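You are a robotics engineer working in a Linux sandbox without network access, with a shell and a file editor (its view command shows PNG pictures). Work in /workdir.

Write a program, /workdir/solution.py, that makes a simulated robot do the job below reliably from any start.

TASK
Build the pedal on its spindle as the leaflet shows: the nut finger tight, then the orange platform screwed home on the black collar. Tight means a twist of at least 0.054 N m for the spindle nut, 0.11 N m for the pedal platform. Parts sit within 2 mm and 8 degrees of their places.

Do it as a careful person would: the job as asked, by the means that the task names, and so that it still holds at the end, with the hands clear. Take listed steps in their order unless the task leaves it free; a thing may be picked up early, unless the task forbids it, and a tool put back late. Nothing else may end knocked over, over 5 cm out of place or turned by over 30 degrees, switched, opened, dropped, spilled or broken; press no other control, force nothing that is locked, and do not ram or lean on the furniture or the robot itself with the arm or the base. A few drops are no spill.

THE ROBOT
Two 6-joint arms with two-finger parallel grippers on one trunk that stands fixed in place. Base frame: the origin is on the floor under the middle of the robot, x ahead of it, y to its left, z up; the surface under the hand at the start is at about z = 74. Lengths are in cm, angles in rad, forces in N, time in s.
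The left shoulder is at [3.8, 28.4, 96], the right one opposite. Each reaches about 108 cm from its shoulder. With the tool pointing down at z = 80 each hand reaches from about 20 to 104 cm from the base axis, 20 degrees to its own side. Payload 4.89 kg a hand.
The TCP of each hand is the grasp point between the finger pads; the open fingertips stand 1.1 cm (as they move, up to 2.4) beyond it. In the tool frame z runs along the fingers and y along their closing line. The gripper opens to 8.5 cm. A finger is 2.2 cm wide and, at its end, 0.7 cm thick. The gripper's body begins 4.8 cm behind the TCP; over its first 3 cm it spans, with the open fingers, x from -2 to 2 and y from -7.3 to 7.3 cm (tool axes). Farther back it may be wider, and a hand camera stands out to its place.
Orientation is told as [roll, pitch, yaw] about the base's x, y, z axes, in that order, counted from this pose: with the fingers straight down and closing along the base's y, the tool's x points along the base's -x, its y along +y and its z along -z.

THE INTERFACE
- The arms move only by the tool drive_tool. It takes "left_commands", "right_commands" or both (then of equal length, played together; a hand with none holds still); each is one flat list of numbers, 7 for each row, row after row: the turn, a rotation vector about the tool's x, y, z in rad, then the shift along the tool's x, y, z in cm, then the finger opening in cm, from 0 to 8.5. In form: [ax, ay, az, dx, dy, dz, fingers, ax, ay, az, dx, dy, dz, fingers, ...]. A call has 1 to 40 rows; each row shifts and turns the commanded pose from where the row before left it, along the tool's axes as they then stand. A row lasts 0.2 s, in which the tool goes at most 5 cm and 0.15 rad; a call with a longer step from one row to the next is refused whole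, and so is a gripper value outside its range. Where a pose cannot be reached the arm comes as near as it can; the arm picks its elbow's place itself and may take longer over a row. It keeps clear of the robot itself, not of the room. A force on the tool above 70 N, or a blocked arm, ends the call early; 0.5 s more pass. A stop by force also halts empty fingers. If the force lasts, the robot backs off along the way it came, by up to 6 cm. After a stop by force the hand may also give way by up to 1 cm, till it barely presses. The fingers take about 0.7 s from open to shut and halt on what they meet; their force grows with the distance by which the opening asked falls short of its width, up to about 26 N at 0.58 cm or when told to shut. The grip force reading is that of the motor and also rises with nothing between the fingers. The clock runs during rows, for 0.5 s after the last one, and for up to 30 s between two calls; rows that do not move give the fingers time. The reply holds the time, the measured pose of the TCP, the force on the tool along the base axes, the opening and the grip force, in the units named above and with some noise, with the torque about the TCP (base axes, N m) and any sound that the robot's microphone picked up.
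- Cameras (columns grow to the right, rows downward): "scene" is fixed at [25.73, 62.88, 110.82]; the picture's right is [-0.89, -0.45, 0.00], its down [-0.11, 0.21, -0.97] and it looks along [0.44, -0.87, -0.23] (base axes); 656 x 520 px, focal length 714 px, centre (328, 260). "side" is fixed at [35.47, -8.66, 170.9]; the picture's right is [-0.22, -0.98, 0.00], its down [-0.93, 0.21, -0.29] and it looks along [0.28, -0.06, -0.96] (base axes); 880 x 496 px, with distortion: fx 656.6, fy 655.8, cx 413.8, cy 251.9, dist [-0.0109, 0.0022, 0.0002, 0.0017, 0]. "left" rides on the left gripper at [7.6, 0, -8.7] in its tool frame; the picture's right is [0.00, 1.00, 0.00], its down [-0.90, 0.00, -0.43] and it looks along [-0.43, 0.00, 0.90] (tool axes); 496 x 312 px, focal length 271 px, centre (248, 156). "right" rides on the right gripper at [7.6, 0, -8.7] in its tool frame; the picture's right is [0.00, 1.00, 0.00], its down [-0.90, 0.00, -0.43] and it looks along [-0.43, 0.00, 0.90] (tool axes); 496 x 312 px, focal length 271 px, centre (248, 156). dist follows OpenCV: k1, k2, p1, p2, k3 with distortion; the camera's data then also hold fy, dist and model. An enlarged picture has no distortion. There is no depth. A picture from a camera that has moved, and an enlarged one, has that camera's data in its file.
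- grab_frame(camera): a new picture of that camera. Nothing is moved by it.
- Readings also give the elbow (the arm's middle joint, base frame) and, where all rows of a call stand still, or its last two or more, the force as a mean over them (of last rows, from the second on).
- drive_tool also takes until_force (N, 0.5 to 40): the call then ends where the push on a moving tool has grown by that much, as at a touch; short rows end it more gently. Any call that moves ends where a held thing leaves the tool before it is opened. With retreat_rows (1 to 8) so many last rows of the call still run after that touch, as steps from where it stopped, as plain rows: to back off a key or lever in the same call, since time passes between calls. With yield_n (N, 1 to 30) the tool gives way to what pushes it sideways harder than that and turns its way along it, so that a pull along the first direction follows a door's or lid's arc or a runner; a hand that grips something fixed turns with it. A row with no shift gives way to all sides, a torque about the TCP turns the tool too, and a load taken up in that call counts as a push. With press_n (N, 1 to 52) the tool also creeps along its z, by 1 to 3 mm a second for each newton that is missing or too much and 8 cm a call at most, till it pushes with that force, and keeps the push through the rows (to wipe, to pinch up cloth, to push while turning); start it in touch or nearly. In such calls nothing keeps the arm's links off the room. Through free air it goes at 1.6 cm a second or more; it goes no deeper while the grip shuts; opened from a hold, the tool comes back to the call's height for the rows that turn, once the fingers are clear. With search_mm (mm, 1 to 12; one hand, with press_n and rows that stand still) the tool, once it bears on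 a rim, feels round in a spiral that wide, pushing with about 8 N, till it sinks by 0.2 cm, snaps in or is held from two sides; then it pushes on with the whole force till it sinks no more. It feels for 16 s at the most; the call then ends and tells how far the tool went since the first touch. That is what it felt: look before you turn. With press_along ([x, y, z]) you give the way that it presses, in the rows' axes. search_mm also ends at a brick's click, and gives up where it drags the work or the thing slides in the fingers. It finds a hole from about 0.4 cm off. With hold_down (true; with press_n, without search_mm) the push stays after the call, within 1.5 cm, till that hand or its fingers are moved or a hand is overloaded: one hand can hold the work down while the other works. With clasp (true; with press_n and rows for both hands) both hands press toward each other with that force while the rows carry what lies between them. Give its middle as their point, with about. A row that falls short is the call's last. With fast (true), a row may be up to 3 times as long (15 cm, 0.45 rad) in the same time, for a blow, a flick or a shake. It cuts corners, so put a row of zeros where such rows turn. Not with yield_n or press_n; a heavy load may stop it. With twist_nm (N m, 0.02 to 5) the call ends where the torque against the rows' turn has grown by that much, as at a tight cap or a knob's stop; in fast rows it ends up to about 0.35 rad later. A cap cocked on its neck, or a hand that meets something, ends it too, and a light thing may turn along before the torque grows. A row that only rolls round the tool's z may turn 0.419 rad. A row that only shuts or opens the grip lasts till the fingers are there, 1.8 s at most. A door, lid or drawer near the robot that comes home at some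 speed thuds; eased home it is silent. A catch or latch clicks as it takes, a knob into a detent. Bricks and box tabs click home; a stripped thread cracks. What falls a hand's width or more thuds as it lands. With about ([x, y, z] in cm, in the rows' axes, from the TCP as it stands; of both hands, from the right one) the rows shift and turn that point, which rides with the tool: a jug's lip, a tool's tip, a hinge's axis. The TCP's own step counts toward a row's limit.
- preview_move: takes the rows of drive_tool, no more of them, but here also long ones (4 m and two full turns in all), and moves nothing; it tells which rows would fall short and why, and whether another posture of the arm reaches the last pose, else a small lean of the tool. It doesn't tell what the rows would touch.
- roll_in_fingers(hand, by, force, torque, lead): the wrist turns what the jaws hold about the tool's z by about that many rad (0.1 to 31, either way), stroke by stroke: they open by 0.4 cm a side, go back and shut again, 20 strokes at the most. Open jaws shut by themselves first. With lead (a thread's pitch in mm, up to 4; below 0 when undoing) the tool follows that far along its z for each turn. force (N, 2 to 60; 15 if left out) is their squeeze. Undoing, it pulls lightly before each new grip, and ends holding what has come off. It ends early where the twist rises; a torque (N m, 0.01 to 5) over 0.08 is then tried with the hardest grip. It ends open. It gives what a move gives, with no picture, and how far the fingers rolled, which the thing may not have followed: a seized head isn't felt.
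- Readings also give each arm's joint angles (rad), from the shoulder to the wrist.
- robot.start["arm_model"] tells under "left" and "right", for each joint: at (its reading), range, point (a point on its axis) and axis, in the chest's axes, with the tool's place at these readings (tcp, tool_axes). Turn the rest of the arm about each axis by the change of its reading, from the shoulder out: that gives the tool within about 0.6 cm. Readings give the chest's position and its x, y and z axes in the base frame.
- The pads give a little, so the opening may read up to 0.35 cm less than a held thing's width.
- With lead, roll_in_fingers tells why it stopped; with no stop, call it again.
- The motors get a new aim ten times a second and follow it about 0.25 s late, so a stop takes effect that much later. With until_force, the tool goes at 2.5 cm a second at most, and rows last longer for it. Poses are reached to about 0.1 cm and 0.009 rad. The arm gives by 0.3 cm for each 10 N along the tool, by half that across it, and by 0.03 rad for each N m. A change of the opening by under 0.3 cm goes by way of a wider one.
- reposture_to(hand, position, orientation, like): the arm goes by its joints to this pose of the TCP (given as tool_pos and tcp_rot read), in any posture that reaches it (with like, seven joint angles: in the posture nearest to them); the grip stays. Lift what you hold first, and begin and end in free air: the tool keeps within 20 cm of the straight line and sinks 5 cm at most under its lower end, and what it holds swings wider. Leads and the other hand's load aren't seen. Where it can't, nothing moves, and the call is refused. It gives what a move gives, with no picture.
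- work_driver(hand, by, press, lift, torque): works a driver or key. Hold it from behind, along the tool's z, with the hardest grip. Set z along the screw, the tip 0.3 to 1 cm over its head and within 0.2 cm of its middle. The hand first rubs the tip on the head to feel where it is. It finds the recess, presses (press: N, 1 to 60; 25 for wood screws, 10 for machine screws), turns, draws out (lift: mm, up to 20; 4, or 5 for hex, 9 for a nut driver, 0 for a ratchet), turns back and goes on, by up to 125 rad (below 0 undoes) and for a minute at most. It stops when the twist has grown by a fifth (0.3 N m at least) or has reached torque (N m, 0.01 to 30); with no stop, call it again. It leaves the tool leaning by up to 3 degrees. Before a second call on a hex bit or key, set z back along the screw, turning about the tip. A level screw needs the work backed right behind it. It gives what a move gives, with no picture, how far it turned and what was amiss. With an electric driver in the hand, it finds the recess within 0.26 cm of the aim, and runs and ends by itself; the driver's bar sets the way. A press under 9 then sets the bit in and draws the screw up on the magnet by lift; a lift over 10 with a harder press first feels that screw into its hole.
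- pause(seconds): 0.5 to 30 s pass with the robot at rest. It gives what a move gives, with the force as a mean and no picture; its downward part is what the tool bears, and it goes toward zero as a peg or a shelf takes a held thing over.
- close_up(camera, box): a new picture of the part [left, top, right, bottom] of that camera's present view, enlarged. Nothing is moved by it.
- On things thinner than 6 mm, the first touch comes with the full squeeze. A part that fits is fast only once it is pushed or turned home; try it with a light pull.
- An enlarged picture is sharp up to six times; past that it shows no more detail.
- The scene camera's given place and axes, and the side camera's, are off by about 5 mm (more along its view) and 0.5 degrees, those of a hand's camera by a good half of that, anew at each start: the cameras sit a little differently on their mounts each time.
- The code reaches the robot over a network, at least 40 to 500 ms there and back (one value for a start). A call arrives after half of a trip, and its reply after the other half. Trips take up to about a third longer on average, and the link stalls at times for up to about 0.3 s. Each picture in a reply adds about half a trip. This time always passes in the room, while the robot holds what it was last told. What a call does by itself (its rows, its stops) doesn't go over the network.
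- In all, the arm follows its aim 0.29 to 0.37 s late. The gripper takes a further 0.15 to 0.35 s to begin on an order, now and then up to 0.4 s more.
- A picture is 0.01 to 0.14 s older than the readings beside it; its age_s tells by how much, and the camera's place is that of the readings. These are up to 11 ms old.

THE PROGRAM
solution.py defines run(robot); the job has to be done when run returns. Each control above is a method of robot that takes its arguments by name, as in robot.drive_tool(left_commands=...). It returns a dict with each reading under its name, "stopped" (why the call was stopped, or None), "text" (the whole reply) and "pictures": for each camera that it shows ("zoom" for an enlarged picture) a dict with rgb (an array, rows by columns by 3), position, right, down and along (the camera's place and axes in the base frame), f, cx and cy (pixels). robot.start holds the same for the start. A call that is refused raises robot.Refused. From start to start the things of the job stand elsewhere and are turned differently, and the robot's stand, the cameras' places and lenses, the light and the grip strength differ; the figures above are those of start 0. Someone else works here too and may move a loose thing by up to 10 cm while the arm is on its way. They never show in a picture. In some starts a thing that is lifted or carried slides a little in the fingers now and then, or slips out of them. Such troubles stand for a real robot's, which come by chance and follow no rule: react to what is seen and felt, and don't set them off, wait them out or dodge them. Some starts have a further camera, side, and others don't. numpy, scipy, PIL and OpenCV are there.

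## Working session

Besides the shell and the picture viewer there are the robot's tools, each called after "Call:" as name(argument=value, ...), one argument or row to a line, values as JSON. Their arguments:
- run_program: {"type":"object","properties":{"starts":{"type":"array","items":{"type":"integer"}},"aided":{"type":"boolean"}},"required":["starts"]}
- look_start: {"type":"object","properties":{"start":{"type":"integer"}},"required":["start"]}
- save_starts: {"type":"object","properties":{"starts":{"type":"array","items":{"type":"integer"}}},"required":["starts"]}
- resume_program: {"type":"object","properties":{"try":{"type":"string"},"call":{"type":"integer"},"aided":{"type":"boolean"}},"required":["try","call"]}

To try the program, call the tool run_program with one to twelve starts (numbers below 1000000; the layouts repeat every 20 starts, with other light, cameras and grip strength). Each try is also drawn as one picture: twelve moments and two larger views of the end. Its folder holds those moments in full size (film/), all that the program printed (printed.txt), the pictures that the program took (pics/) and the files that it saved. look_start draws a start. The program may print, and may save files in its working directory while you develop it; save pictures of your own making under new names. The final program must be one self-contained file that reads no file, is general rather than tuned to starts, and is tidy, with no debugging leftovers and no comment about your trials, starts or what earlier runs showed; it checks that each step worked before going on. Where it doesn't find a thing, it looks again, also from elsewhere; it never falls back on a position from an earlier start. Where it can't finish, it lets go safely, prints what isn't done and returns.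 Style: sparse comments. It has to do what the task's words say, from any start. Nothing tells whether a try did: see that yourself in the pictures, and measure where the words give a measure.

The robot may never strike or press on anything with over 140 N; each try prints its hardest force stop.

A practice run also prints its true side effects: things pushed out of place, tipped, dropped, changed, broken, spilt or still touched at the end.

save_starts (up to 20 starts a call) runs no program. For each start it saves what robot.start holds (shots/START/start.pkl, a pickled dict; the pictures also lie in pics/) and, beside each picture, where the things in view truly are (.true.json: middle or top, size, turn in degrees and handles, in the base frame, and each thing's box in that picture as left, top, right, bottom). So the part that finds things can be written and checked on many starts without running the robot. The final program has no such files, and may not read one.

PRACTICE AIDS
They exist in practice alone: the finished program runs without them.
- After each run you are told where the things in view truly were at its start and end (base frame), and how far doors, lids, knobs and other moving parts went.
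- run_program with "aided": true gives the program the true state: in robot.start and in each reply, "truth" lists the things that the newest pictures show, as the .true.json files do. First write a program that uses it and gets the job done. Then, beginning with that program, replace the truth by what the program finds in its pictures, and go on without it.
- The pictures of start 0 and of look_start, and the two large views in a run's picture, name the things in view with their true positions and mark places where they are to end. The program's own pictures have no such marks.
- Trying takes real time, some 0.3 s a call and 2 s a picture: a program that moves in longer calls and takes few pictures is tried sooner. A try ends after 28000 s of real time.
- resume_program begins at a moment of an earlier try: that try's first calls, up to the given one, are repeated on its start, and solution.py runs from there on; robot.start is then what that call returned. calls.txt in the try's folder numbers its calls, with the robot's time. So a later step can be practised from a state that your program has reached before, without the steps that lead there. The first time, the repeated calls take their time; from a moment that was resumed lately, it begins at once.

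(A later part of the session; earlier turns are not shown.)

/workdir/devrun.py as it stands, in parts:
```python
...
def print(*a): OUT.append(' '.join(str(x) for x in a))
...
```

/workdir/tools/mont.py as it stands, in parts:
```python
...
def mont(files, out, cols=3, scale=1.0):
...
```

Call:
run_program(
  starts=[200,201,202,203,204,205,206,207,208,209,210,211],
)

```text
start 200: the program ran to its end; ended at 1241 s after 604 calls; force stops 0; side effects: none; picture: runs/043_start200/film.png
truly, at the start (base frame, cm): spindle seal middle [63.2, 6.5, 76.2], turned -90.0 degrees; lock collar middle [72.9, 1.5, 76.9], turned -95.0 degrees; pedal bearing middle [66.9, 1.0, 75.0], turned -82.0 degrees; pedal bearing middle [73.0, 5.2, 75.0], turned -80.0 degrees; bearing sleeve middle [68.2, 4.0, 77.1], turned -90.0 degrees; spindle nut middle [64.7, -29.0, 75.1], turned -90.0 degrees; pedal platform middle [72.7, -29.0, 81.0], turned -90.0 degrees; yellow plug middle [57.7, -48.6, 74.6], turned 0.0 degrees
truly, at the end (base frame, cm): spindle seal middle [69.2, -12.0, 80.6], turned -37.0 degrees; lock collar middle [69.2, -12.0, 81.7], turned 165.0 degrees; pedal bearing middle [69.2, -12.0, 82.9], turned -114.0 degrees; pedal bearing middle [69.2, -12.0, 85.6], turned -78.0 degrees; bearing sleeve middle [69.2, -12.0, 84.2], turned -90.0 degrees; spindle nut middle [69.2, -12.0, 86.2], turned 85.0 degrees; pedal platform middle [69.2, -12.0, 86.8], turned -90.0 degrees; yellow plug middle [57.7, -48.6, 74.6], turned 0.0 degrees; red plug middle [64.1, -48.6, 74.6], turned 0.0 degrees; white plug middle [60.9, -55.0, 74.6], turned 0.0 degrees; blue plug middle [67.3, -55.0, 74.6], turned 0.0 degrees
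Trying the bearing again: the fingers have missed the part
The nut is tight at 0.13 N m.
The platform is tight at 0.17 N m.

start 201: the program ran to its end; ended at 1138 s after 605 calls; force stops 0; side effects: none; picture: runs/043_start201/film.png
truly, at the start (base frame, cm): spindle seal middle [58.2, 16.5, 76.2], turned -90.0 degrees; lock collar middle [68.0, 11.5, 76.9], turned -91.0 degrees; pedal bearing middle [59.5, 12.1, 75.0], turned -84.0 degrees; pedal bearing middle [66.9, 15.8, 75.0], turned -85.0 degrees; bearing sleeve middle [63.2, 14.0, 77.1], turned -90.0 degrees; spindle nut middle [60.6, -20.1, 75.1], turned -69.0 degrees; pedal platform middle [67.7, -19.0, 81.0], turned -90.0 degrees; yellow plug middle [52.7, -38.6, 74.6], turned 0.0 degrees; red plug middle [59.1, -38.6, 74.6], turned 0.0 degrees; leaflet middle [84.2, -4.2, 87.3], turned -85.0 degrees; white plug middle [55.9, -45.0, 74.6], turned 0.0 degrees; blue plug middle [62.3, -45.0, 74.6], turned 0.0 degrees
truly, at the end (base frame, cm): spindle seal middle [64.2, -2.0, 80.6], turned -89.0 degrees; lock collar middle [64.2, -2.0, 81.7], turned -4.0 degrees; pedal bearing middle [64.2, -2.0, 82.9], turned -82.0 degrees; pedal bearing middle [64.2, -2.0, 85.6], turned -81.0 degrees; bearing sleeve middle [64.2, -2.0, 84.3], turned -81.0 degrees; spindle nut middle [64.2, -2.0, 86.2], turned 85.0 degrees; pedal platform middle [64.2, -2.0, 86.8], turned -90.0 degrees; yellow plug middle [52.7, -38.6, 74.6], turned 0.0 degrees; red plug middle [59.1, -38.6, 74.6], turned 0.0 degrees; white plug middle [55.9, -45.0, 74.6], turned 0.0 degrees; blue plug middle [62.3, -45.0, 74.6], turned 0.0 degrees
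Trying the nut again: the nut had to be moved first
The nut is tight at 0.10 N m.
The platform is tight at 0.17 N m.

start 202: the program ran to its end; ended at 1206 s after 625 calls; force stops 0; side effects: none; picture: runs/043_start202/film.png
truly, at the start (base frame, cm): spindle seal middle [58.2, 6.5, 76.2], turned -90.0 degrees; lock collar middle [68.0, 1.5, 76.9], turned -90.0 degrees; pedal bearing middle [59.4, 2.3, 75.0], turned -90.0 degrees; pedal bearing middle [68.0, 6.5, 76.2], turned -87.0 degrees; bearing sleeve middle [63.2, 4.0, 77.1], turned -90.0 degrees; spindle nut middle [60.6, -25.6, 75.1], turned -66.0 degrees; pedal platform middle [67.7, -29.0, 81.0], turned -90.0 degrees; red plug middle [59.1, -48.6, 74.6], turned 0.0 degrees; blue plug middle [62.3, -55.0, 74.6], turned 0.0 degrees; yellow plug middle [52.7, -48.6, 74.6], turned 0.0 degrees; white plug middle [55.9, -55.0, 74.6], turned 0.0 degrees; leaflet middle [88.5, -19.7, 87.3], turned -90.0 degrees; wiring chart middle [86.6, -72.0, 87.3], turned -90.0 degrees
truly, at the end (base frame, cm): spindle seal middle [64.2, -12.0, 80.6], turned -86.0 degrees; lock collar middle [64.2, -12.0, 81.7], turned -4.0 degrees; pedal bearing middle [64.2, -12.0, 82.9], turned -122.0 degrees; pedal bearing middle [64.2, -12.0, 85.6], turned -77.0 degrees; bearing sleeve middle [64.2, -12.0, 84.2], turned -77.0 degrees; spindle nut middle [64.2, -12.0, 86.2], turned 145.0 degrees; pedal platform middle [64.2, -12.0, 86.8], turned 90.0 degrees; yellow plug middle [52.7, -48.6, 74.6], turned 0.0 degrees; red plug middle [59.1, -48.6, 74.6], turned 0.0 degrees; white plug middle [55.9, -55.0, 74.6], turned 0.0 degrees; blue plug middle [62.3, -55.0, 74.6], turned 0.0 degrees
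Trying the nut again: the nut had to be moved first
Trying the nut again: the nut has been moved
The nut is tight at 0.10 N m.
The platform is tight at 0.16 N m.

start 203: the program ran to its end; ended at 1222 s after 633 calls; force stops 0; side effects: none; picture: runs/043_start203/film.png
truly, at the start (base frame, cm): spindle seal middle [58.2, 16.5, 76.2], turned -90.0 degrees; lock collar middle [68.0, 11.5, 76.9], turned -90.0 degrees; pedal bearing middle [59.5, 12.0, 75.0], turned -87.0 degrees; pedal bearing middle [62.4, 17.0, 75.0], turned -92.0 degrees; bearing sleeve middle [63.2, 14.0, 77.1], turned -90.0 degrees; spindle nut middle [62.8, -18.0, 75.1], turned -75.0 degrees; pedal platform middle [67.7, -19.0, 81.0], turned -90.0 degrees; red plug middle [59.1, -38.6, 74.6], turned 0.0 degrees; yellow plug middle [52.7, -38.6, 74.6], turned 0.0 degrees; blue plug middle [62.3, -45.0, 74.6], turned 0.0 degrees; white plug middle [55.9, -45.0, 74.6], turned 0.0 degrees; leaflet middle [87.5, -6.0, 87.3], turned -87.0 degrees
truly, at the end (base frame, cm): spindle seal middle [64.2, -2.0, 80.6], turned -78.0 degrees; lock collar middle [64.2, -1.9, 81.7], turned -4.0 degrees; pedal bearing middle [64.2, -2.0, 82.9], turned -108.0 degrees; pedal bearing middle [64.2, -2.0, 85.6], turned -56.0 degrees; bearing sleeve middle [64.2, -2.0, 84.2], turned -91.0 degrees; spindle nut middle [64.2, -2.0, 86.2], turned 86.0 degrees; pedal platform middle [64.2, -1.9, 86.8], turned 90.0 degrees; yellow plug middle [52.7, -38.6, 74.6], turned 0.0 degrees; red plug middle [59.1, -38.6, 74.6], turned 0.0 degrees; white plug middle [55.9, -45.0, 74.6], turned 0.0 degrees; blue plug middle [62.3, -45.0, 74.6], turned 0.0 degrees
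Trying the nut again: the nut had to be moved first
The nut is tight at 0.10 N m.
The platform is tight at 0.16 N m.

start 204: the program ran to its end; ended at 1141 s after 621 calls; force stops 0; side effects: none; picture: runs/043_start204/film.png
truly, at the start (base frame, cm): spindle seal middle [58.2, 16.5, 76.2], turned -90.0 degrees; lock collar middle [68.0, 11.5, 76.9], turned -90.0 degrees; pedal bearing middle [59.5, 11.6, 75.0], turned -80.0 degrees; pedal bearing middle [68.0, 16.5, 76.2], turned -90.0 degrees; bearing sleeve middle [63.2, 14.0, 77.1], turned -90.0 degrees; spindle nut middle [62.7, -16.8, 75.1], turned -98.0 degrees; pedal platform middle [67.7, -19.0, 81.0], turned -90.0 degrees; red plug middle [59.1, -38.6, 74.6], turned 0.0 degrees; yellow plug middle [52.7, -38.6, 74.6], turned 0.0 degrees; white plug middle [55.9, -45.0, 74.6], turned 0.0 degrees
truly, at the end (base frame, cm): spindle seal middle [64.2, -2.0, 80.6], turned -77.0 degrees; lock collar middle [64.2, -2.0, 81.7], turned -5.0 degrees; pedal bearing middle [64.2, -2.0, 82.9], turned -78.0 degrees; pedal bearing middle [64.2, -2.0, 85.6], turned -78.0 degrees; bearing sleeve middle [64.2, -2.0, 84.2], turned -78.0 degrees; spindle nut middle [64.2, -2.0, 86.2], turned 26.0 degrees; pedal platform middle [64.2, -2.0, 86.8], turned 90.0 degrees; yellow plug middle [52.7, -38.6, 74.6], turned 0.0 degrees; red plug middle [59.1, -38.6, 74.6], turned 0.0 degrees; white plug middle [55.9, -45.0, 74.6], turned 0.0 degrees; blue plug middle [62.3, -45.0, 74.6], turned 0.0 degrees
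Trying the nut again: the nut had to be moved first
Trying the nut again: the nut has been moved
The nut is tight at 0.09 N m.
The platform is tight at 0.16 N m.

start 205: the program ran to its end; ended at 1121 s after 590 calls; force stops 0; side effects: none; picture: runs/043_start205/film.png
truly, at the start (base frame, cm): spindle seal middle [58.2, 21.5, 76.2], turned -90.0 degrees; lock collar middle [68.0, 16.5, 76.9], turned -90.0 degrees; pedal bearing middle [58.8, 17.9, 75.0], turned -94.0 degrees; pedal bearing middle [68.0, 21.5, 76.2], turned -90.0 degrees; bearing sleeve middle [63.2, 19.0, 77.1], turned -90.0 degrees; spindle nut middle [58.7, -11.9, 75.1], turned -102.0 degrees; pedal platform middle [67.7, -14.0, 81.0], turned -90.0 degrees; yellow plug middle [52.7, -33.6, 74.6], turned 0.0 degrees; red plug middle [59.1, -33.6, 74.6], turned 0.0 degrees
truly, at the end (base frame, cm): spindle seal middle [64.2, 3.0, 80.6], turned -85.0 degrees; lock collar middle [64.2, 3.0, 81.7], turned -5.0 degrees; pedal bearing middle [64.2, 3.0, 82.9], turned -156.0 degrees; pedal bearing middle [64.2, 3.0, 85.6], turned -78.0 degrees; bearing sleeve middle [64.2, 3.0, 84.2], turned -78.0 degrees; spindle nut middle [64.2, 3.0, 86.2], turned 24.0 degrees; pedal platform middle [64.2, 3.0, 86.8], turned -90.0 degrees; yellow plug middle [52.7, -33.6, 74.6], turned 0.0 degrees; red plug middle [59.1, -33.6, 74.6], turned 0.0 degrees; white plug middle [55.9, -40.0, 74.6], turned 0.0 degrees; blue plug middle [62.3, -40.0, 74.6], turned 0.0 degrees
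Trying the nut again: the nut had to be moved first
The nut is tight at 0.11 N m.
The platform is tight at 0.17 N m.

start 206: the program ran to its end; ended at 1191 s after 676 calls; force stops 0; side effects: none; picture: runs/043_start206/film.png
truly, at the start (base frame, cm): spindle seal middle [58.2, 16.5, 76.2], turned -90.0 degrees; lock collar middle [68.0, 11.5, 76.9], turned -90.0 degrees; pedal bearing middle [57.4, 12.8, 75.0], turned -91.0 degrees; pedal bearing middle [66.6, 16.0, 75.0], turned -89.0 degrees; bearing sleeve middle [63.2, 14.0, 77.1], turned -90.0 degrees; spindle nut middle [59.7, -20.4, 75.1], turned -99.0 degrees; pedal platform middle [67.7, -19.0, 81.0], turned -90.0 degrees; yellow plug middle [52.7, -38.6, 74.6], turned 0.0 degrees; red plug middle [59.1, -38.6, 74.6], turned 0.0 degrees; leaflet middle [87.2, -7.9, 87.3], turned -93.0 degrees; white plug middle [55.9, -45.0, 74.6], turned 0.0 degrees
truly, at the end (base frame, cm): spindle seal middle [64.2, -2.0, 80.6], turned -82.0 degrees; lock collar middle [64.2, -2.0, 81.7], turned -151.0 degrees; pedal bearing middle [64.2, -2.0, 82.9], turned -34.0 degrees; pedal bearing middle [64.2, -2.0, 85.6], turned -97.0 degrees; bearing sleeve middle [64.2, -2.0, 84.3], turned -97.0 degrees; spindle nut middle [64.2, -2.0, 86.2], turned 72.0 degrees; pedal platform middle [64.2, -2.0, 86.8], turned -90.0 degrees; yellow plug middle [52.7, -38.6, 74.6], turned 0.0 degrees; red plug middle [59.1, -38.6, 74.6], turned 0.0 degrees; white plug middle [55.9, -45.0, 74.6], turned 0.0 degrees; blue plug middle [62.3, -45.0, 74.6], turned 0.0 degrees
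Trying the collar again: stopped in row 7 (left hand): the held thing left the tool; the commanded pose is now the measured one
Trying the collar again: the collar had to be moved first
Trying the collar again: the collar had to be moved first
The nut is tight at 0.10 N m.
The platform is tight at 0.17 N m.

start 207: the program ran to its end; ended at 1055 s after 611 calls; force stops 0; side effects: none; picture: runs/043_start207/film.png
truly, at the start (base frame, cm): spindle seal middle [58.2, 11.5, 76.2], turned -90.0 degrees; lock collar middle [68.0, 6.5, 76.9], turned -90.0 degrees; pedal bearing middle [58.2, 6.5, 76.2], turned -90.0 degrees; pedal bearing middle [68.1, 10.4, 75.0], turned -88.0 degrees; bearing sleeve middle [63.2, 9.0, 77.1], turned -90.0 degrees; spindle nut middle [61.9, -24.8, 75.1], turned -82.0 degrees; pedal platform middle [67.7, -24.0, 81.0], turned -90.0 degrees; yellow plug middle [52.7, -43.6, 74.6], turned 0.0 degrees; red plug middle [59.1, -43.6, 74.6], turned 0.0 degrees; white plug middle [55.9, -50.0, 74.6], turned 0.0 degrees; blue plug middle [62.3, -50.0, 74.6], turned 0.0 degrees
truly, at the end (base frame, cm): spindle seal middle [64.2, -7.0, 80.6], turned -84.0 degrees; lock collar middle [64.2, -7.0, 81.7], turned -6.0 degrees; pedal bearing middle [64.2, -7.0, 82.9], turned -70.0 degrees; pedal bearing middle [64.2, -7.0, 85.6], turned 20.0 degrees; bearing sleeve middle [64.2, -7.0, 84.2], turned -70.0 degrees; spindle nut middle [64.2, -7.0, 86.2], turned 85.0 degrees; pedal platform middle [64.2, -7.0, 86.8], turned 90.0 degrees; yellow plug middle [52.7, -43.6, 74.6], turned 0.0 degrees; red plug middle [59.1, -43.6, 74.6], turned 0.0 degrees; white plug middle [55.9, -50.0, 74.6], turned 0.0 degrees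; blue plug middle [62.3, -50.0, 74.6], turned 0.0 degrees
Trying the nut again: the nut had to be moved first
Trying the nut again: the nut has been moved
The nut is tight at 0.12 N m.
The platform is tight at 0.17 N m.

start 208: the program ran to its end; ended at 1354 s after 690 calls; force stops 0; side effects: none; picture: runs/043_start208/film.png
truly, at the start (base frame, cm): spindle seal middle [58.2, 21.5, 76.2], turned -90.0 degrees; lock collar middle [68.0, 16.5, 76.9], turned -90.0 degrees; pedal bearing middle [58.8, 17.6, 75.0], turned -93.0 degrees; pedal bearing middle [66.3, 21.1, 75.0], turned -77.0 degrees; bearing sleeve middle [63.2, 19.0, 77.1], turned -90.0 degrees; spindle nut middle [60.1, -12.5, 75.1], turned -102.0 degrees; pedal platform middle [67.7, -14.0, 81.0], turned -90.0 degrees; leaflet middle [82.1, 1.7, 87.3], turned -88.0 degrees; yellow plug middle [52.7, -33.6, 74.6], turned 0.0 degrees; red plug middle [59.1, -33.6, 74.6], turned 0.0 degrees
truly, at the end (base frame, cm): spindle seal middle [64.2, 3.0, 80.6], turned -8.0 degrees; lock collar middle [64.2, 3.0, 81.7], turned -5.0 degrees; pedal bearing middle [64.2, 3.0, 82.9], turned -155.0 degrees; pedal bearing middle [64.2, 3.0, 85.6], turned -70.0 degrees; bearing sleeve middle [64.2, 3.0, 84.3], turned -90.0 degrees; spindle nut middle [64.2, 3.0, 86.2], turned 85.0 degrees; pedal platform middle [64.2, 3.0, 86.8], turned 91.0 degrees; yellow plug middle [52.7, -33.6, 74.6], turned 0.0 degrees; red plug middle [59.1, -33.6, 74.6], turned 0.0 degrees; white plug middle [55.9, -40.0, 74.6], turned 0.0 degrees; blue plug middle [62.3, -40.0, 74.6], turned 0.0 degrees
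Trying the nut again: the nut had to be moved first
The nut is tight at 0.10 N m.
The platform is tight at 0.16 N m.

start 209: the program ran to its end; ended at 1066 s after 616 calls; force stops 0; side effects: none; picture: runs/043_start209/film.png
truly, at the start (base frame, cm): spindle seal middle [58.2, 6.5, 76.2], turned -90.0 degrees; lock collar middle [68.0, 1.5, 76.9], turned -90.0 degrees; pedal bearing middle [59.3, 2.5, 75.0], turned -96.0 degrees; pedal bearing middle [67.3, 5.6, 75.0], turned -89.0 degrees; bearing sleeve middle [63.2, 4.0, 77.1], turned -90.0 degrees; spindle nut middle [59.3, -27.4, 75.1], turned -69.0 degrees; pedal platform middle [67.7, -29.0, 81.0], turned -90.0 degrees; yellow plug middle [52.7, -48.6, 74.6], turned 0.0 degrees; red plug middle [59.1, -48.6, 74.6], turned 0.0 degrees; white plug middle [55.9, -55.0, 74.6], turned 0.0 degrees; blue plug middle [62.3, -55.0, 74.6], turned 0.0 degrees
truly, at the end (base frame, cm): spindle seal middle [64.2, -12.0, 80.6], turned -10.0 degrees; lock collar middle [64.2, -11.9, 81.7], turned 0.0 degrees; pedal bearing middle [64.2, -12.0, 82.9], turned -124.0 degrees; pedal bearing middle [64.2, -12.0, 85.6], turned -124.0 degrees; bearing sleeve middle [64.2, -12.0, 84.2], turned -79.0 degrees; spindle nut middle [64.2, -12.0, 86.2], turned 145.0 degrees; pedal platform middle [64.2, -11.9, 86.8], turned 90.0 degrees; yellow plug middle [52.7, -48.6, 74.6], turned 0.0 degrees; red plug middle [59.1, -48.6, 74.6], turned 0.0 degrees; white plug middle [55.9, -55.0, 74.6], turned 0.0 degrees; blue plug middle [62.3, -55.0, 74.6], turned 0.0 degrees
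Trying the nut again: the nut had to be moved first
The nut is tight at 0.12 N m.
The platform is tight at 0.16 N m.

start 210: the program ran to its end; ended at 1028 s after 594 calls; force stops 0; side effects: none; picture: runs/043_start210/film.png
truly, at the start (base frame, cm): spindle seal middle [58.2, 16.5, 76.2], turned -90.0 degrees; lock collar middle [68.0, 11.5, 76.9], turned -90.0 degrees; pedal bearing middle [58.8, 12.8, 75.0], turned -92.0 degrees; pedal bearing middle [68.1, 15.3, 75.0], turned -81.0 degrees; bearing sleeve middle [63.2, 14.0, 77.1], turned -90.0 degrees; spindle nut middle [60.4, -18.1, 75.1], turned -92.0 degrees; pedal platform middle [67.7, -19.0, 81.0], turned -90.0 degrees; red plug middle [59.1, -38.6, 74.6], turned 0.0 degrees; blue plug middle [62.3, -45.0, 74.6], turned 0.0 degrees; yellow plug middle [52.7, -38.6, 74.6], turned 0.0 degrees; leaflet middle [85.2, -10.2, 87.3], turned -94.0 degrees; white plug middle [55.9, -45.0, 74.6], turned 0.0 degrees
truly, at the end (base frame, cm): spindle seal middle [64.2, -2.0, 80.6], turned -82.0 degrees; lock collar middle [64.2, -2.0, 81.7], turned -3.0 degrees; pedal bearing middle [64.2, -2.0, 82.9], turned -155.0 degrees; pedal bearing middle [64.2, -2.0, 85.6], turned 34.0 degrees; bearing sleeve middle [64.2, -2.0, 84.3], turned -90.0 degrees; spindle nut middle [64.2, -2.0, 86.2], turned 89.0 degrees; pedal platform middle [64.2, -2.0, 86.8], turned -90.0 degrees; yellow plug middle [52.7, -38.6, 74.6], turned 0.0 degrees; red plug middle [59.1, -38.6, 74.6], turned 0.0 degrees; white plug middle [55.9, -45.0, 74.6], turned 0.0 degrees; blue plug middle [62.3, -45.0, 74.6], turned 0.0 degrees
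Trying the nut again: the nut had to be moved first
The nut is tight at 0.10 N m.
The platform is tight at 0.16 N m.

start 211: the program ran to its end; ended at 1261 s after 650 calls; force stops 0; side effects: none; picture: runs/043_start211/film.png
truly, at the start (base frame, cm): spindle seal middle [63.2, 11.5, 76.2], turned -90.0 degrees; lock collar middle [71.6, 12.7, 75.9], turned -175.0 degrees; pedal bearing middle [63.1, 8.1, 75.0], turned -90.0 degrees; pedal bearing middle [68.4, 6.1, 75.0], turned -99.0 degrees; bearing sleeve middle [68.2, 9.0, 77.1], turned -90.0 degrees; spindle nut middle [67.7, -26.7, 75.1], turned -97.0 degrees; pedal platform middle [72.7, -24.0, 81.0], turned -90.0 degrees; red plug middle [64.1, -43.6, 74.6], turned 0.0 degrees; yellow plug middle [57.7, -43.6, 74.6], turned 0.0 degrees; blue plug middle [67.3, -50.0, 74.6], turned 0.0 degrees; white plug middle [60.9, -50.0, 74.6], turned 0.0 degrees
truly, at the end (base frame, cm): spindle seal middle [69.2, -7.0, 80.6], turned -104.0 degrees; lock collar middle [69.2, -7.0, 81.7], turned -60.0 degrees; pedal bearing middle [69.2, -7.0, 82.9], turned -2.0 degrees; pedal bearing middle [69.2, -7.0, 85.6], turned -36.0 degrees; bearing sleeve middle [69.2, -7.0, 84.3], turned -81.0 degrees; spindle nut middle [69.2, -7.0, 86.2], turned 85.0 degrees; pedal platform middle [69.2, -7.0, 86.8], turned -90.0 degrees; yellow plug middle [57.7, -43.6, 74.6], turned 0.0 degrees; red plug middle [64.1, -43.6, 74.6], turned 0.0 degrees; white plug middle [60.9, -50.0, 74.6], turned 0.0 degrees; blue plug middle [67.3, -50.0, 74.6], turned 0.0 degrees
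Trying the collar again: the collar had to be moved first
Trying the nut again: the nut had to be moved first
The nut is tight at 0.12 N m.
The platform is tight at 0.16 N m.
```

```bash
cd /workdir; cmp solution.py keep/v5.py && cmp solution.py runs/043_start200/solution.py && echo same; ls -d runs/04[3-9]*; cat tools/ok.py; ls runs/043_start202 runs/043_start202/pics | head -30; grep -n "close_up\|grab_frame" runs/043_start202/calls.txt | wc -l
```

```text
same
runs/043_start200
runs/043_start201
runs/043_start202
runs/043_start203
runs/043_start204
runs/043_start205
runs/043_start206
runs/043_start207
runs/043_start208
runs/043_start209
runs/043_start210
runs/043_start211
"""usage: ok.py prefix ; summarises traces"""
import sys,glob,re,os
for d in sorted(glob.glob(f'/workdir/runs/{sys.argv[1]}_start*'),key=lambda s:int(s.split('start')[1])):
    f=d+'/trace.txt'
    if not os.path.exists(f): print(d, open(d+'/printed.txt').read()[:200]); continue
    T=open(f).read(); tw=re.findall(r'tighten\(([\d.]+), [\d.]+\) -> ([\d.]+).*?/([\d.]+)',T)
    print('==',os.path.basename(d),'twists',[(b,c) for a,b,c in tw],T.strip().split('\n')[-1][:60], open(d+'/printed.txt').read().split('END')[0][:200])
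    last=None
    for l in T.split('\n'):
        if ('RAISED' in l and 'nut had to be moved' not in l) or 'SOUND' in l or ('STOP' in l and 'torque grew' not in l and 'held thing left' not in l):
            n=l.split()[0]
            if n==last and 'RAISED' in l: continue
            last=n; print('   ',re.sub(r', G\(.*?\) op[\d.]+\)|; the commanded.*','',l.strip())[:int(sys.argv[2]) if len(sys.argv)>2 else 190])
runs/043_start202:
calls.txt
film
film.png
pics
printed.txt
solution.py

runs/043_start202/pics:
000_left.json
000_left.png
000_right.json
000_right.png
000_scene.json
000_scene.png
000_side.json
000_side.png
001_left.json
001_left.png
002_right.json
002_right.png
004_left.json
004_left.png
007_right.json
007_right.png
013_left.json
013_left.png
016_left.json
016_left.png
018_left.json
105
```

View /workdir/runs/043_start202/film.png

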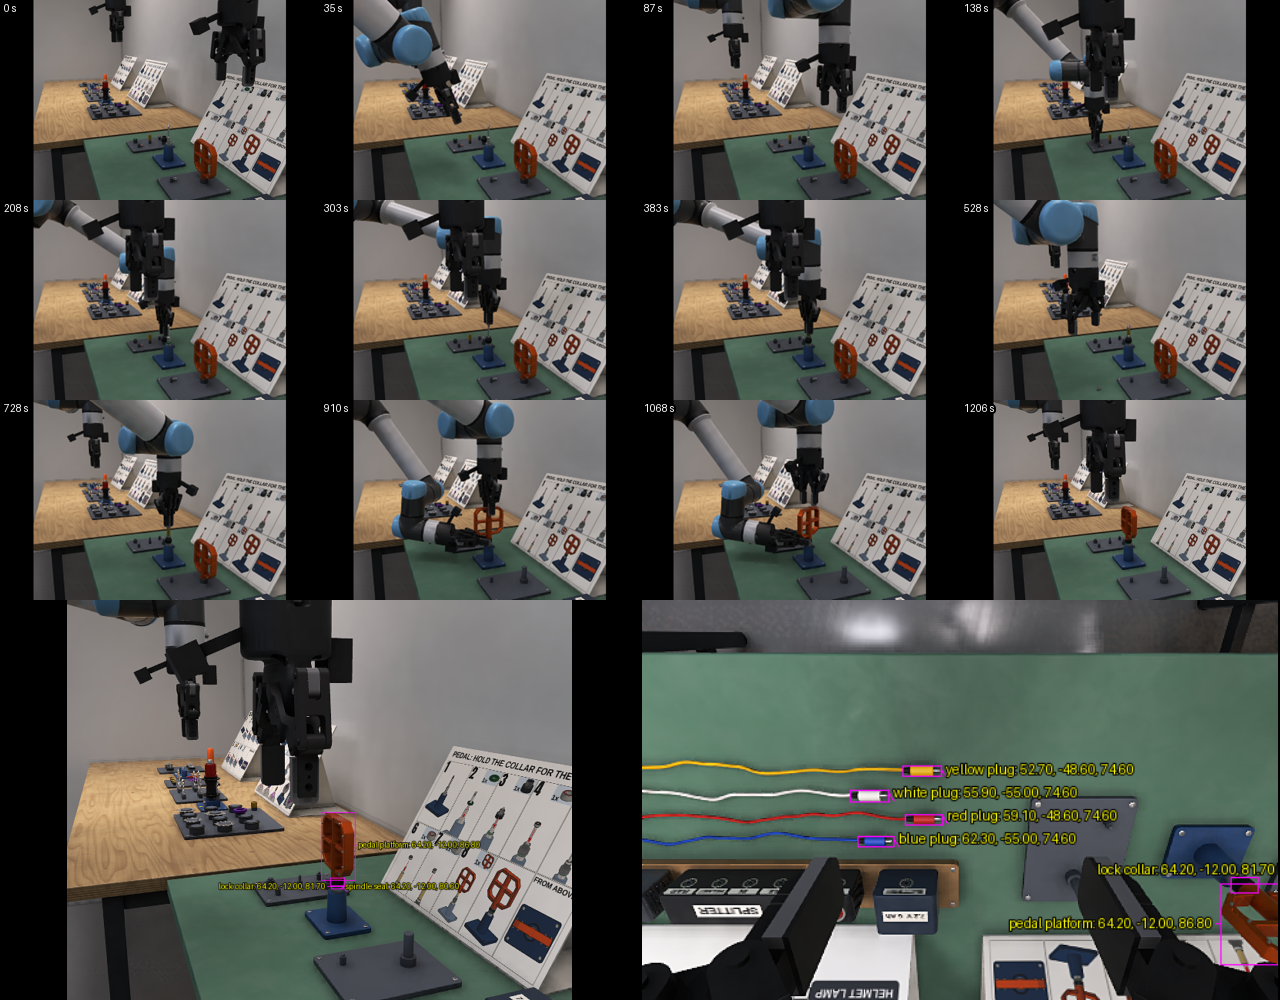

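```bash
cd /workdir && head -5 runs/043_start202/calls.txt | cut -c1-200; for s in 202 204 207; do echo == $s; grep -n "close_up" runs/043_start$s/calls.txt | grep right | cut -c1-110 | sed -n 7,32p | awk '{printf "%s ", $1} END{print ""}'; done; ls runs/043_start202/pics | grep png | tail -45 | tr '\n' ' '; cat tools/mont.py
```

```text
1 0.2 s grab_frame
2 0.7 s grab_frame
3 2.3 s drive_tool
4 2.6 s grab_frame
5 5.6 s drive_tool
== 202

== 204

== 207

253_zoom.png 258_zoom.png 260_zoom.png 262_zoom.png 265_zoom.png 283_zoom.png 285_zoom.png 291_zoom.png 293_zoom.png 295_zoom.png 301_zoom.png 303_zoom.png 305_zoom.png 308_zoom.png 330_zoom.png 332_zoom.png 334_zoom.png 339_zoom.png 341_zoom.png 343_zoom.png 346_zoom.png 354_zoom.png 356_zoom.png 358_zoom.png 363_zoom.png 365_zoom.png 367_zoom.png 370_zoom.png 392_zoom.png 394_zoom.png 474_zoom.png 476_zoom.png 481_right.png 483_right.png 485_right.png 490_zoom.png 492_zoom.png 495_zoom.png 498_zoom.png 516_zoom.png 518_zoom.png 655_zoom.png 657_zoom.png 672_zoom.png 674_zoom.png import sys, cv2, numpy as np
def mont(files, out, cols=3, scale=1.0):
    ims=[cv2.imread(f) if isinstance(f,str) else f for f in files]
    ims=[cv2.resize(i,None,fx=scale,fy=scale,interpolation=cv2.INTER_AREA if scale<1 else cv2.INTER_CUBIC) for i in ims]
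    h=max(i.shape[0] for i in ims); w=max(i.shape[1] for i in ims)
    rows=(len(ims)+cols-1)//cols
    M=np.zeros((rows*h,cols*w,3),np.uint8)
    for k,i in enumerate(ims):
        r,c=divmod(k,cols); M[r*h:r*h+i.shape[0],c*w:c*w+i.shape[1]]=i
        if isinstance(files[k],str):
            cv2.putText(M,'/'.join(files[k].split('/')[-3::2])[-28:],(c*w+3,r*h+12),0,0.42,(0,255,255),1)
    cv2.imwrite(out,M)
if __name__=='__main__':
    mont(sys.argv[4:],sys.argv[1],int(sys.argv[2]),float(sys.argv[3]))
```

```bash
cd /workdir && for s in 204 207; do ls runs/043_start$s/pics | grep png | awk -F_ '$1>290 && $1<420{printf "%s ", $1} END{print ""}'; done; python - <<'E'
import sys,glob; sys.path.insert(0,'tools')
from mont import mont
fs=[]
for s in (202,204,207):
    P=sorted(glob.glob(f'runs/043_start{s}/pics/*.png'))
    N=[int(p.split('/')[-1][:3]) for p in P]
    # single close-ups taken just before a grasp: 3 calls after the last of three
    idx=[i for i in range(3,len(N)-1) if N[i]-N[i-1]==3 and N[i]>280 and N[i]<430]
    print(s,[(N[i],N[i+1]-N[i]) for i in idx])
    k=[i for i in idx if N[i+1]-N[i]<12][0]
    j=[i for i in idx if i>k][0]
    fs+=[P[k-1],P[k],P[j-1],P[j]]
mont(fs,'/tmp/a.png',4,.75)
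E
```

```text
294 296 298 303 305 307 311 332 334 336 341 343 346 349 356 358 360 365 367 370 373 399 401 
291 293 298 300 302 305 327 329 331 336 338 340 343 351 353 355 360 362 364 368 390 392 
202 [(308, 22), (346, 8), (370, 22)]
204 [(346, 3), (349, 7), (370, 3), (373, 26)]
207 [(305, 22), (343, 8)]Traceback (most recent call last):
  File "<stdin>", line 11, in <module>
IndexError: list index out of range
```

View /tmp/a.png

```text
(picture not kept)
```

```bash
cd /workdir && python - <<'E'
import sys; sys.path.insert(0,'tools')
from mont import mont
sel={202:(343,346,354,370),204:(346,349,356,373),207:(340,343,351,368)}
mont([f'runs/043_start{s}/pics/{n}_zoom.png' for s,ns in sel.items() for n in ns],'/tmp/d.png',4,.7)
E
```

```text
(no output)
```

View /tmp/d.png

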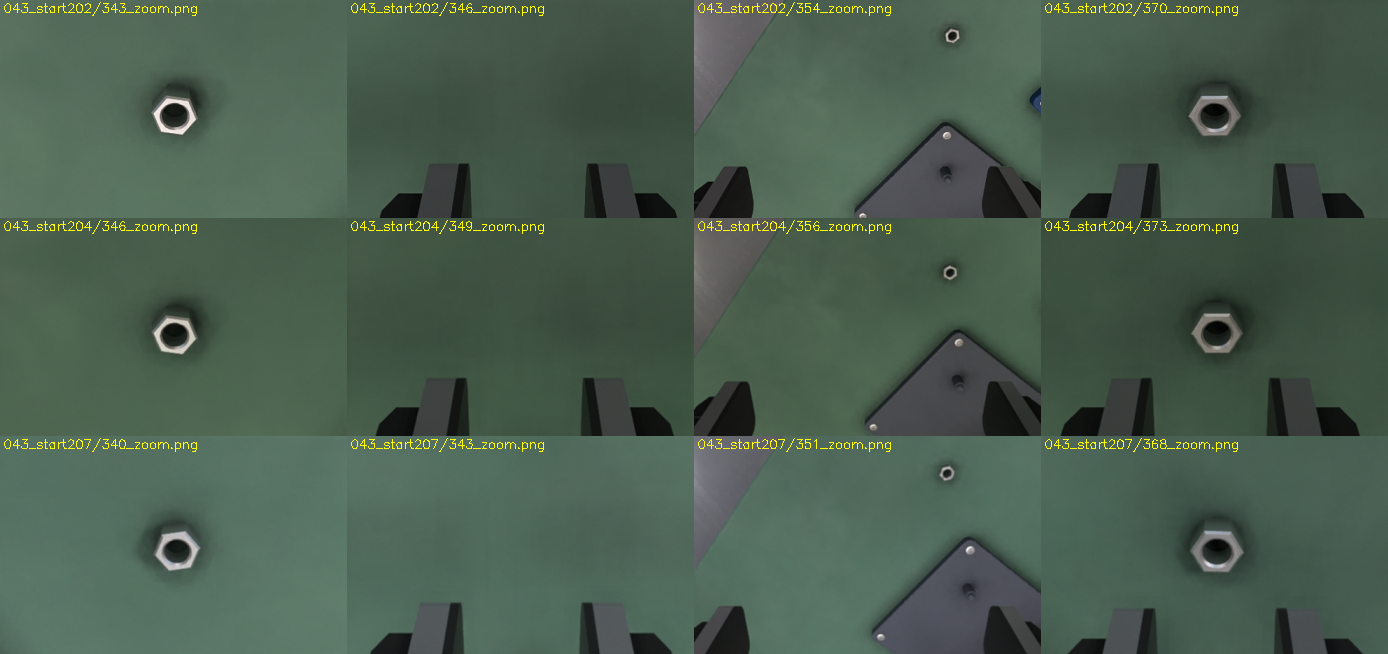

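```bash
cd /workdir && cat src/20_plates.py src/30_survey.py; echo ----; grep -n "open(\|pickle\|truth\|import \|#" solution.py | cut -c1-140
```

```text
# ---- The stand and the trays, found by their corner screws

SCREW_Z, SCREW_R, SCREW_HEAD = 74.9, .375, .1
PLATES = {'stand': (6.4, 8.4), 'small parts': (14.4, 9.4), 'large parts': (14.4, 11.4)}
CORNERS = np.array([[-1, -1], [1, -1], [1, 1], [-1, 1]]) / 2


def ring_kernel(inner, outer, cell):
    n = int(outer / cell + 1)
    r = np.hypot(*np.mgrid[-n:n + 1, -n:n + 1]) * cell
    kernel = np.clip((outer - r) / cell + .5, 0, 1) * np.clip((r - inner) / cell + .5, 0, 1)
    return (kernel / kernel.sum()).astype(np.float32)


def peaks(score, floor, spacing, most):
    top = (score >= cv2.dilate(score, np.ones((spacing, spacing), np.uint8))) & (score > floor)
    found = np.argwhere(top)
    return found[np.argsort(-score[top])[:most]]


def find_screws(view):
    cell = .12
    grid = level_grid((30, 105), (-65, 65), SCREW_Z, cell)
    pixels = view.project(grid)
    level = view.sample(pixels, np.log(view.rgb.min(2) + 12))
    ring = ring_kernel(.62, .8, cell)
    ground = cv2.filter2D(level, -1, ring)
    spread = np.sqrt(np.maximum(cv2.filter2D(level ** 2, -1, ring) - ground ** 2, 0))
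    score = cv2.filter2D(level, -1, ring_kernel(-1, .36, cell)) - ground - 1.5 * spread
    score[~view.inside(pixels, 4)] = 0
    return grid[tuple(peaks(score, .1, 7, 120).T)]


def centre_screw(view, guess):
    """The pixel at the middle of the screw head near this place, or None if its rim is not whole."""
    angles = np.linspace(0, 2 * np.pi, 32, endpoint=False)
    spokes = np.stack([np.cos(angles), np.sin(angles), 0 * angles], -1)
    radii = np.linspace(.2, .66, 24)
    grey, middle = view.rgb.min(2), np.array(guess, float)
    for _ in range(4):
        pixels = view.project(middle + spokes[:, None] * radii[:, None])
        if not view.inside(pixels).all():
            return None
        fall = np.maximum(-np.diff(view.sample(pixels, grey), axis=1), 0) ** 3 + 1e-6
        rim = fall @ (radii[1:] + radii[:-1]) / 2 / fall.sum(1)
        shift = 2 * rim @ spokes / len(rim)
        middle += shift
    if np.std(rim - spokes @ shift) > .04 or abs(rim.mean() - SCREW_R) > .1:
        return None
    return view.project(middle)


class Plate:
    def __init__(self, name, middle, yaw):
        self.name, self.middle, self.yaw = name, np.array(middle, float), yaw
        self.pitch = np.array(PLATES[name])

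    def place(self, xy):
        xy = np.asarray(xy, float)
        return self.middle + xy[..., :1] * heading(self.yaw) + xy[..., 1:] * heading(self.yaw + np.pi / 2)

    def screws(self):
        return self.place(CORNERS * self.pitch)

    def corners(self, margin=0.):
        return self.place(CORNERS * (self.pitch + 1.6 + 2 * margin))

    def covers(self, point, margin=0.):
        local = (point - self.middle) @ rot(UP * self.yaw)
        return np.all(abs(local[..., :2]) < self.pitch / 2 + .8 + margin, -1)

    def border(self):
        along = np.linspace(.15, .85, 8)[:, None, None]
        return self.screws() * along + np.roll(self.screws(), 1, 0) * (1 - along)

    def looks_right(self, view):
        pixels = view.project(self.border())
        seen = view.inside(pixels)
        if seen.mean() < .5:
            return False
        red, green, blue = np.log(view.sample(pixels)[seen] + 5).T
        if self.name == 'stand':
            return np.mean((blue - red > .3) & (blue > green)) > .55
        return np.mean((abs(blue - red) < .45) & (abs(2 * green - blue - red) < .25) & (green < 5)) > .55


def find_plates(view):
    """Every plate of which this view shows at least three screws, as (screws seen, plate)."""
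    dots = find_screws(view)
    apart = np.linalg.norm(dots[:, None] - dots, axis=-1)
    found = []
    for name, (a, b) in PLATES.items():
        for corner, first in np.argwhere(abs(apart - a) < .35):
            fits = (abs(apart[corner] - b) < .35) & (abs(apart[first] - np.hypot(a, b)) < .4)
            for second in np.flatnonzero(fits):
                side = dots[first] - dots[corner]
                plate = Plate(name, (dots[first] + dots[second]) / 2, wrap(bearing_of(side), np.pi))
                count = np.sum(np.linalg.norm(plate.screws()[:, None] - dots, axis=-1).min(1) < .45)
                if plate.looks_right(view):
                    found.append((count, plate))
    return found


def best_plate(sightings, name, near=None):
    named = [(n, p) for n, p in sightings if p.name == name and (near is None or apart(p.middle, near) < 30)]

    def votes(plate):
        return sum(n - 2.5 for n, p in named if apart(p.middle, plate.middle) < 1.2)
    return max((p for _, p in named), key=votes, default=None)


def calibrate(arms, views, plates):
    """Fits the two cameras' mounts and the plates' places to the screws in these views."""
    def unpack(x):
        for arm, mount in zip(arms, x[1:15].reshape(2, 7)):
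            arm.mount = mount
        for view in views:
            view.set_mount(view.arm.mount)
        for plate, (px, py, yaw) in zip(plates, x[15:].reshape(-1, 3)):
            plate.middle, plate.yaw = np.array([px, py, x[0]]), yaw
        return np.concatenate([plate.screws() for plate in plates])

    def misfit(x):
        screws = unpack(x)
        errors = [(view.project(screws[k]) - pixel) * FOCAL / view.f for view, k, pixel in marks]
        return np.r_[np.ravel(errors), .1 * (x - first) / slack]

    first = np.r_[SCREW_Z, np.zeros(14), np.ravel([[*p.middle[:2], p.yaw] for p in plates])]
    slack = np.r_[.3, [.02, .02, .02, .5, .5, .5, .01] * 2, [2., 2., .1] * len(plates)]
    x, dots = first, [find_screws(view) for view in views]
    for rough in (True, False):
        screws, marks = unpack(x), []
        for (view, seen), (k, screw) in itertools.product(zip(views, dots), enumerate(screws)):
            guess = min(seen, key=lambda dot: apart(dot, screw)) if rough and len(seen) else screw
            pixel = centre_screw(view, guess) if apart(guess, screw) < 1 else None
            if pixel is not None:
                marks.append((view, k, pixel))
        if any(sum(view.arm is arm and k < 4 for view, k, _ in marks) < 8 for arm in arms):
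            return False
        fit = least_squares(misfit, x, loss='soft_l1' if rough else 'cauchy', f_scale=.3, x_scale=slack)
        x = fit.x
    unpack(x)
    return np.median(abs(fit.fun[:2 * len(marks)])) < .35


def balance_colours(arm, views, trays):
    """Takes the colour that the trays have in this arm's camera as its neutral grey."""
    points, samples = np.concatenate([tray.border() for tray in trays]), []
    for view in views:
        if view.arm is arm:
            pixels = view.project(points)
            samples.append(view.sample(pixels)[view.inside(pixels) & (view.sample(pixels, view.past_fingers()) > .9)])
    arm.grey = np.median(np.log(np.concatenate(samples) + 4), 0)


----
2:import contextlib
3:import functools
4:import itertools
5:from collections import namedtuple
7:import cv2
8:import numpy as np
9:from scipy.optimize import least_squares, minimize
10:from scipy.spatial.transform import Rotation
28:# ---- Geometry
85:# ---- The arm, its gripper and its camera
296:# ---- The stand and the trays, found by their corner screws
451:# ---- The parts, and fitting their outlines to pictures
762:# ---- What stands on the table; the heights here count from the top of the plates
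928:# ---- Choosing grasps
1121:# ---- What a hand can do at the bench
1425:# ---- The job
```

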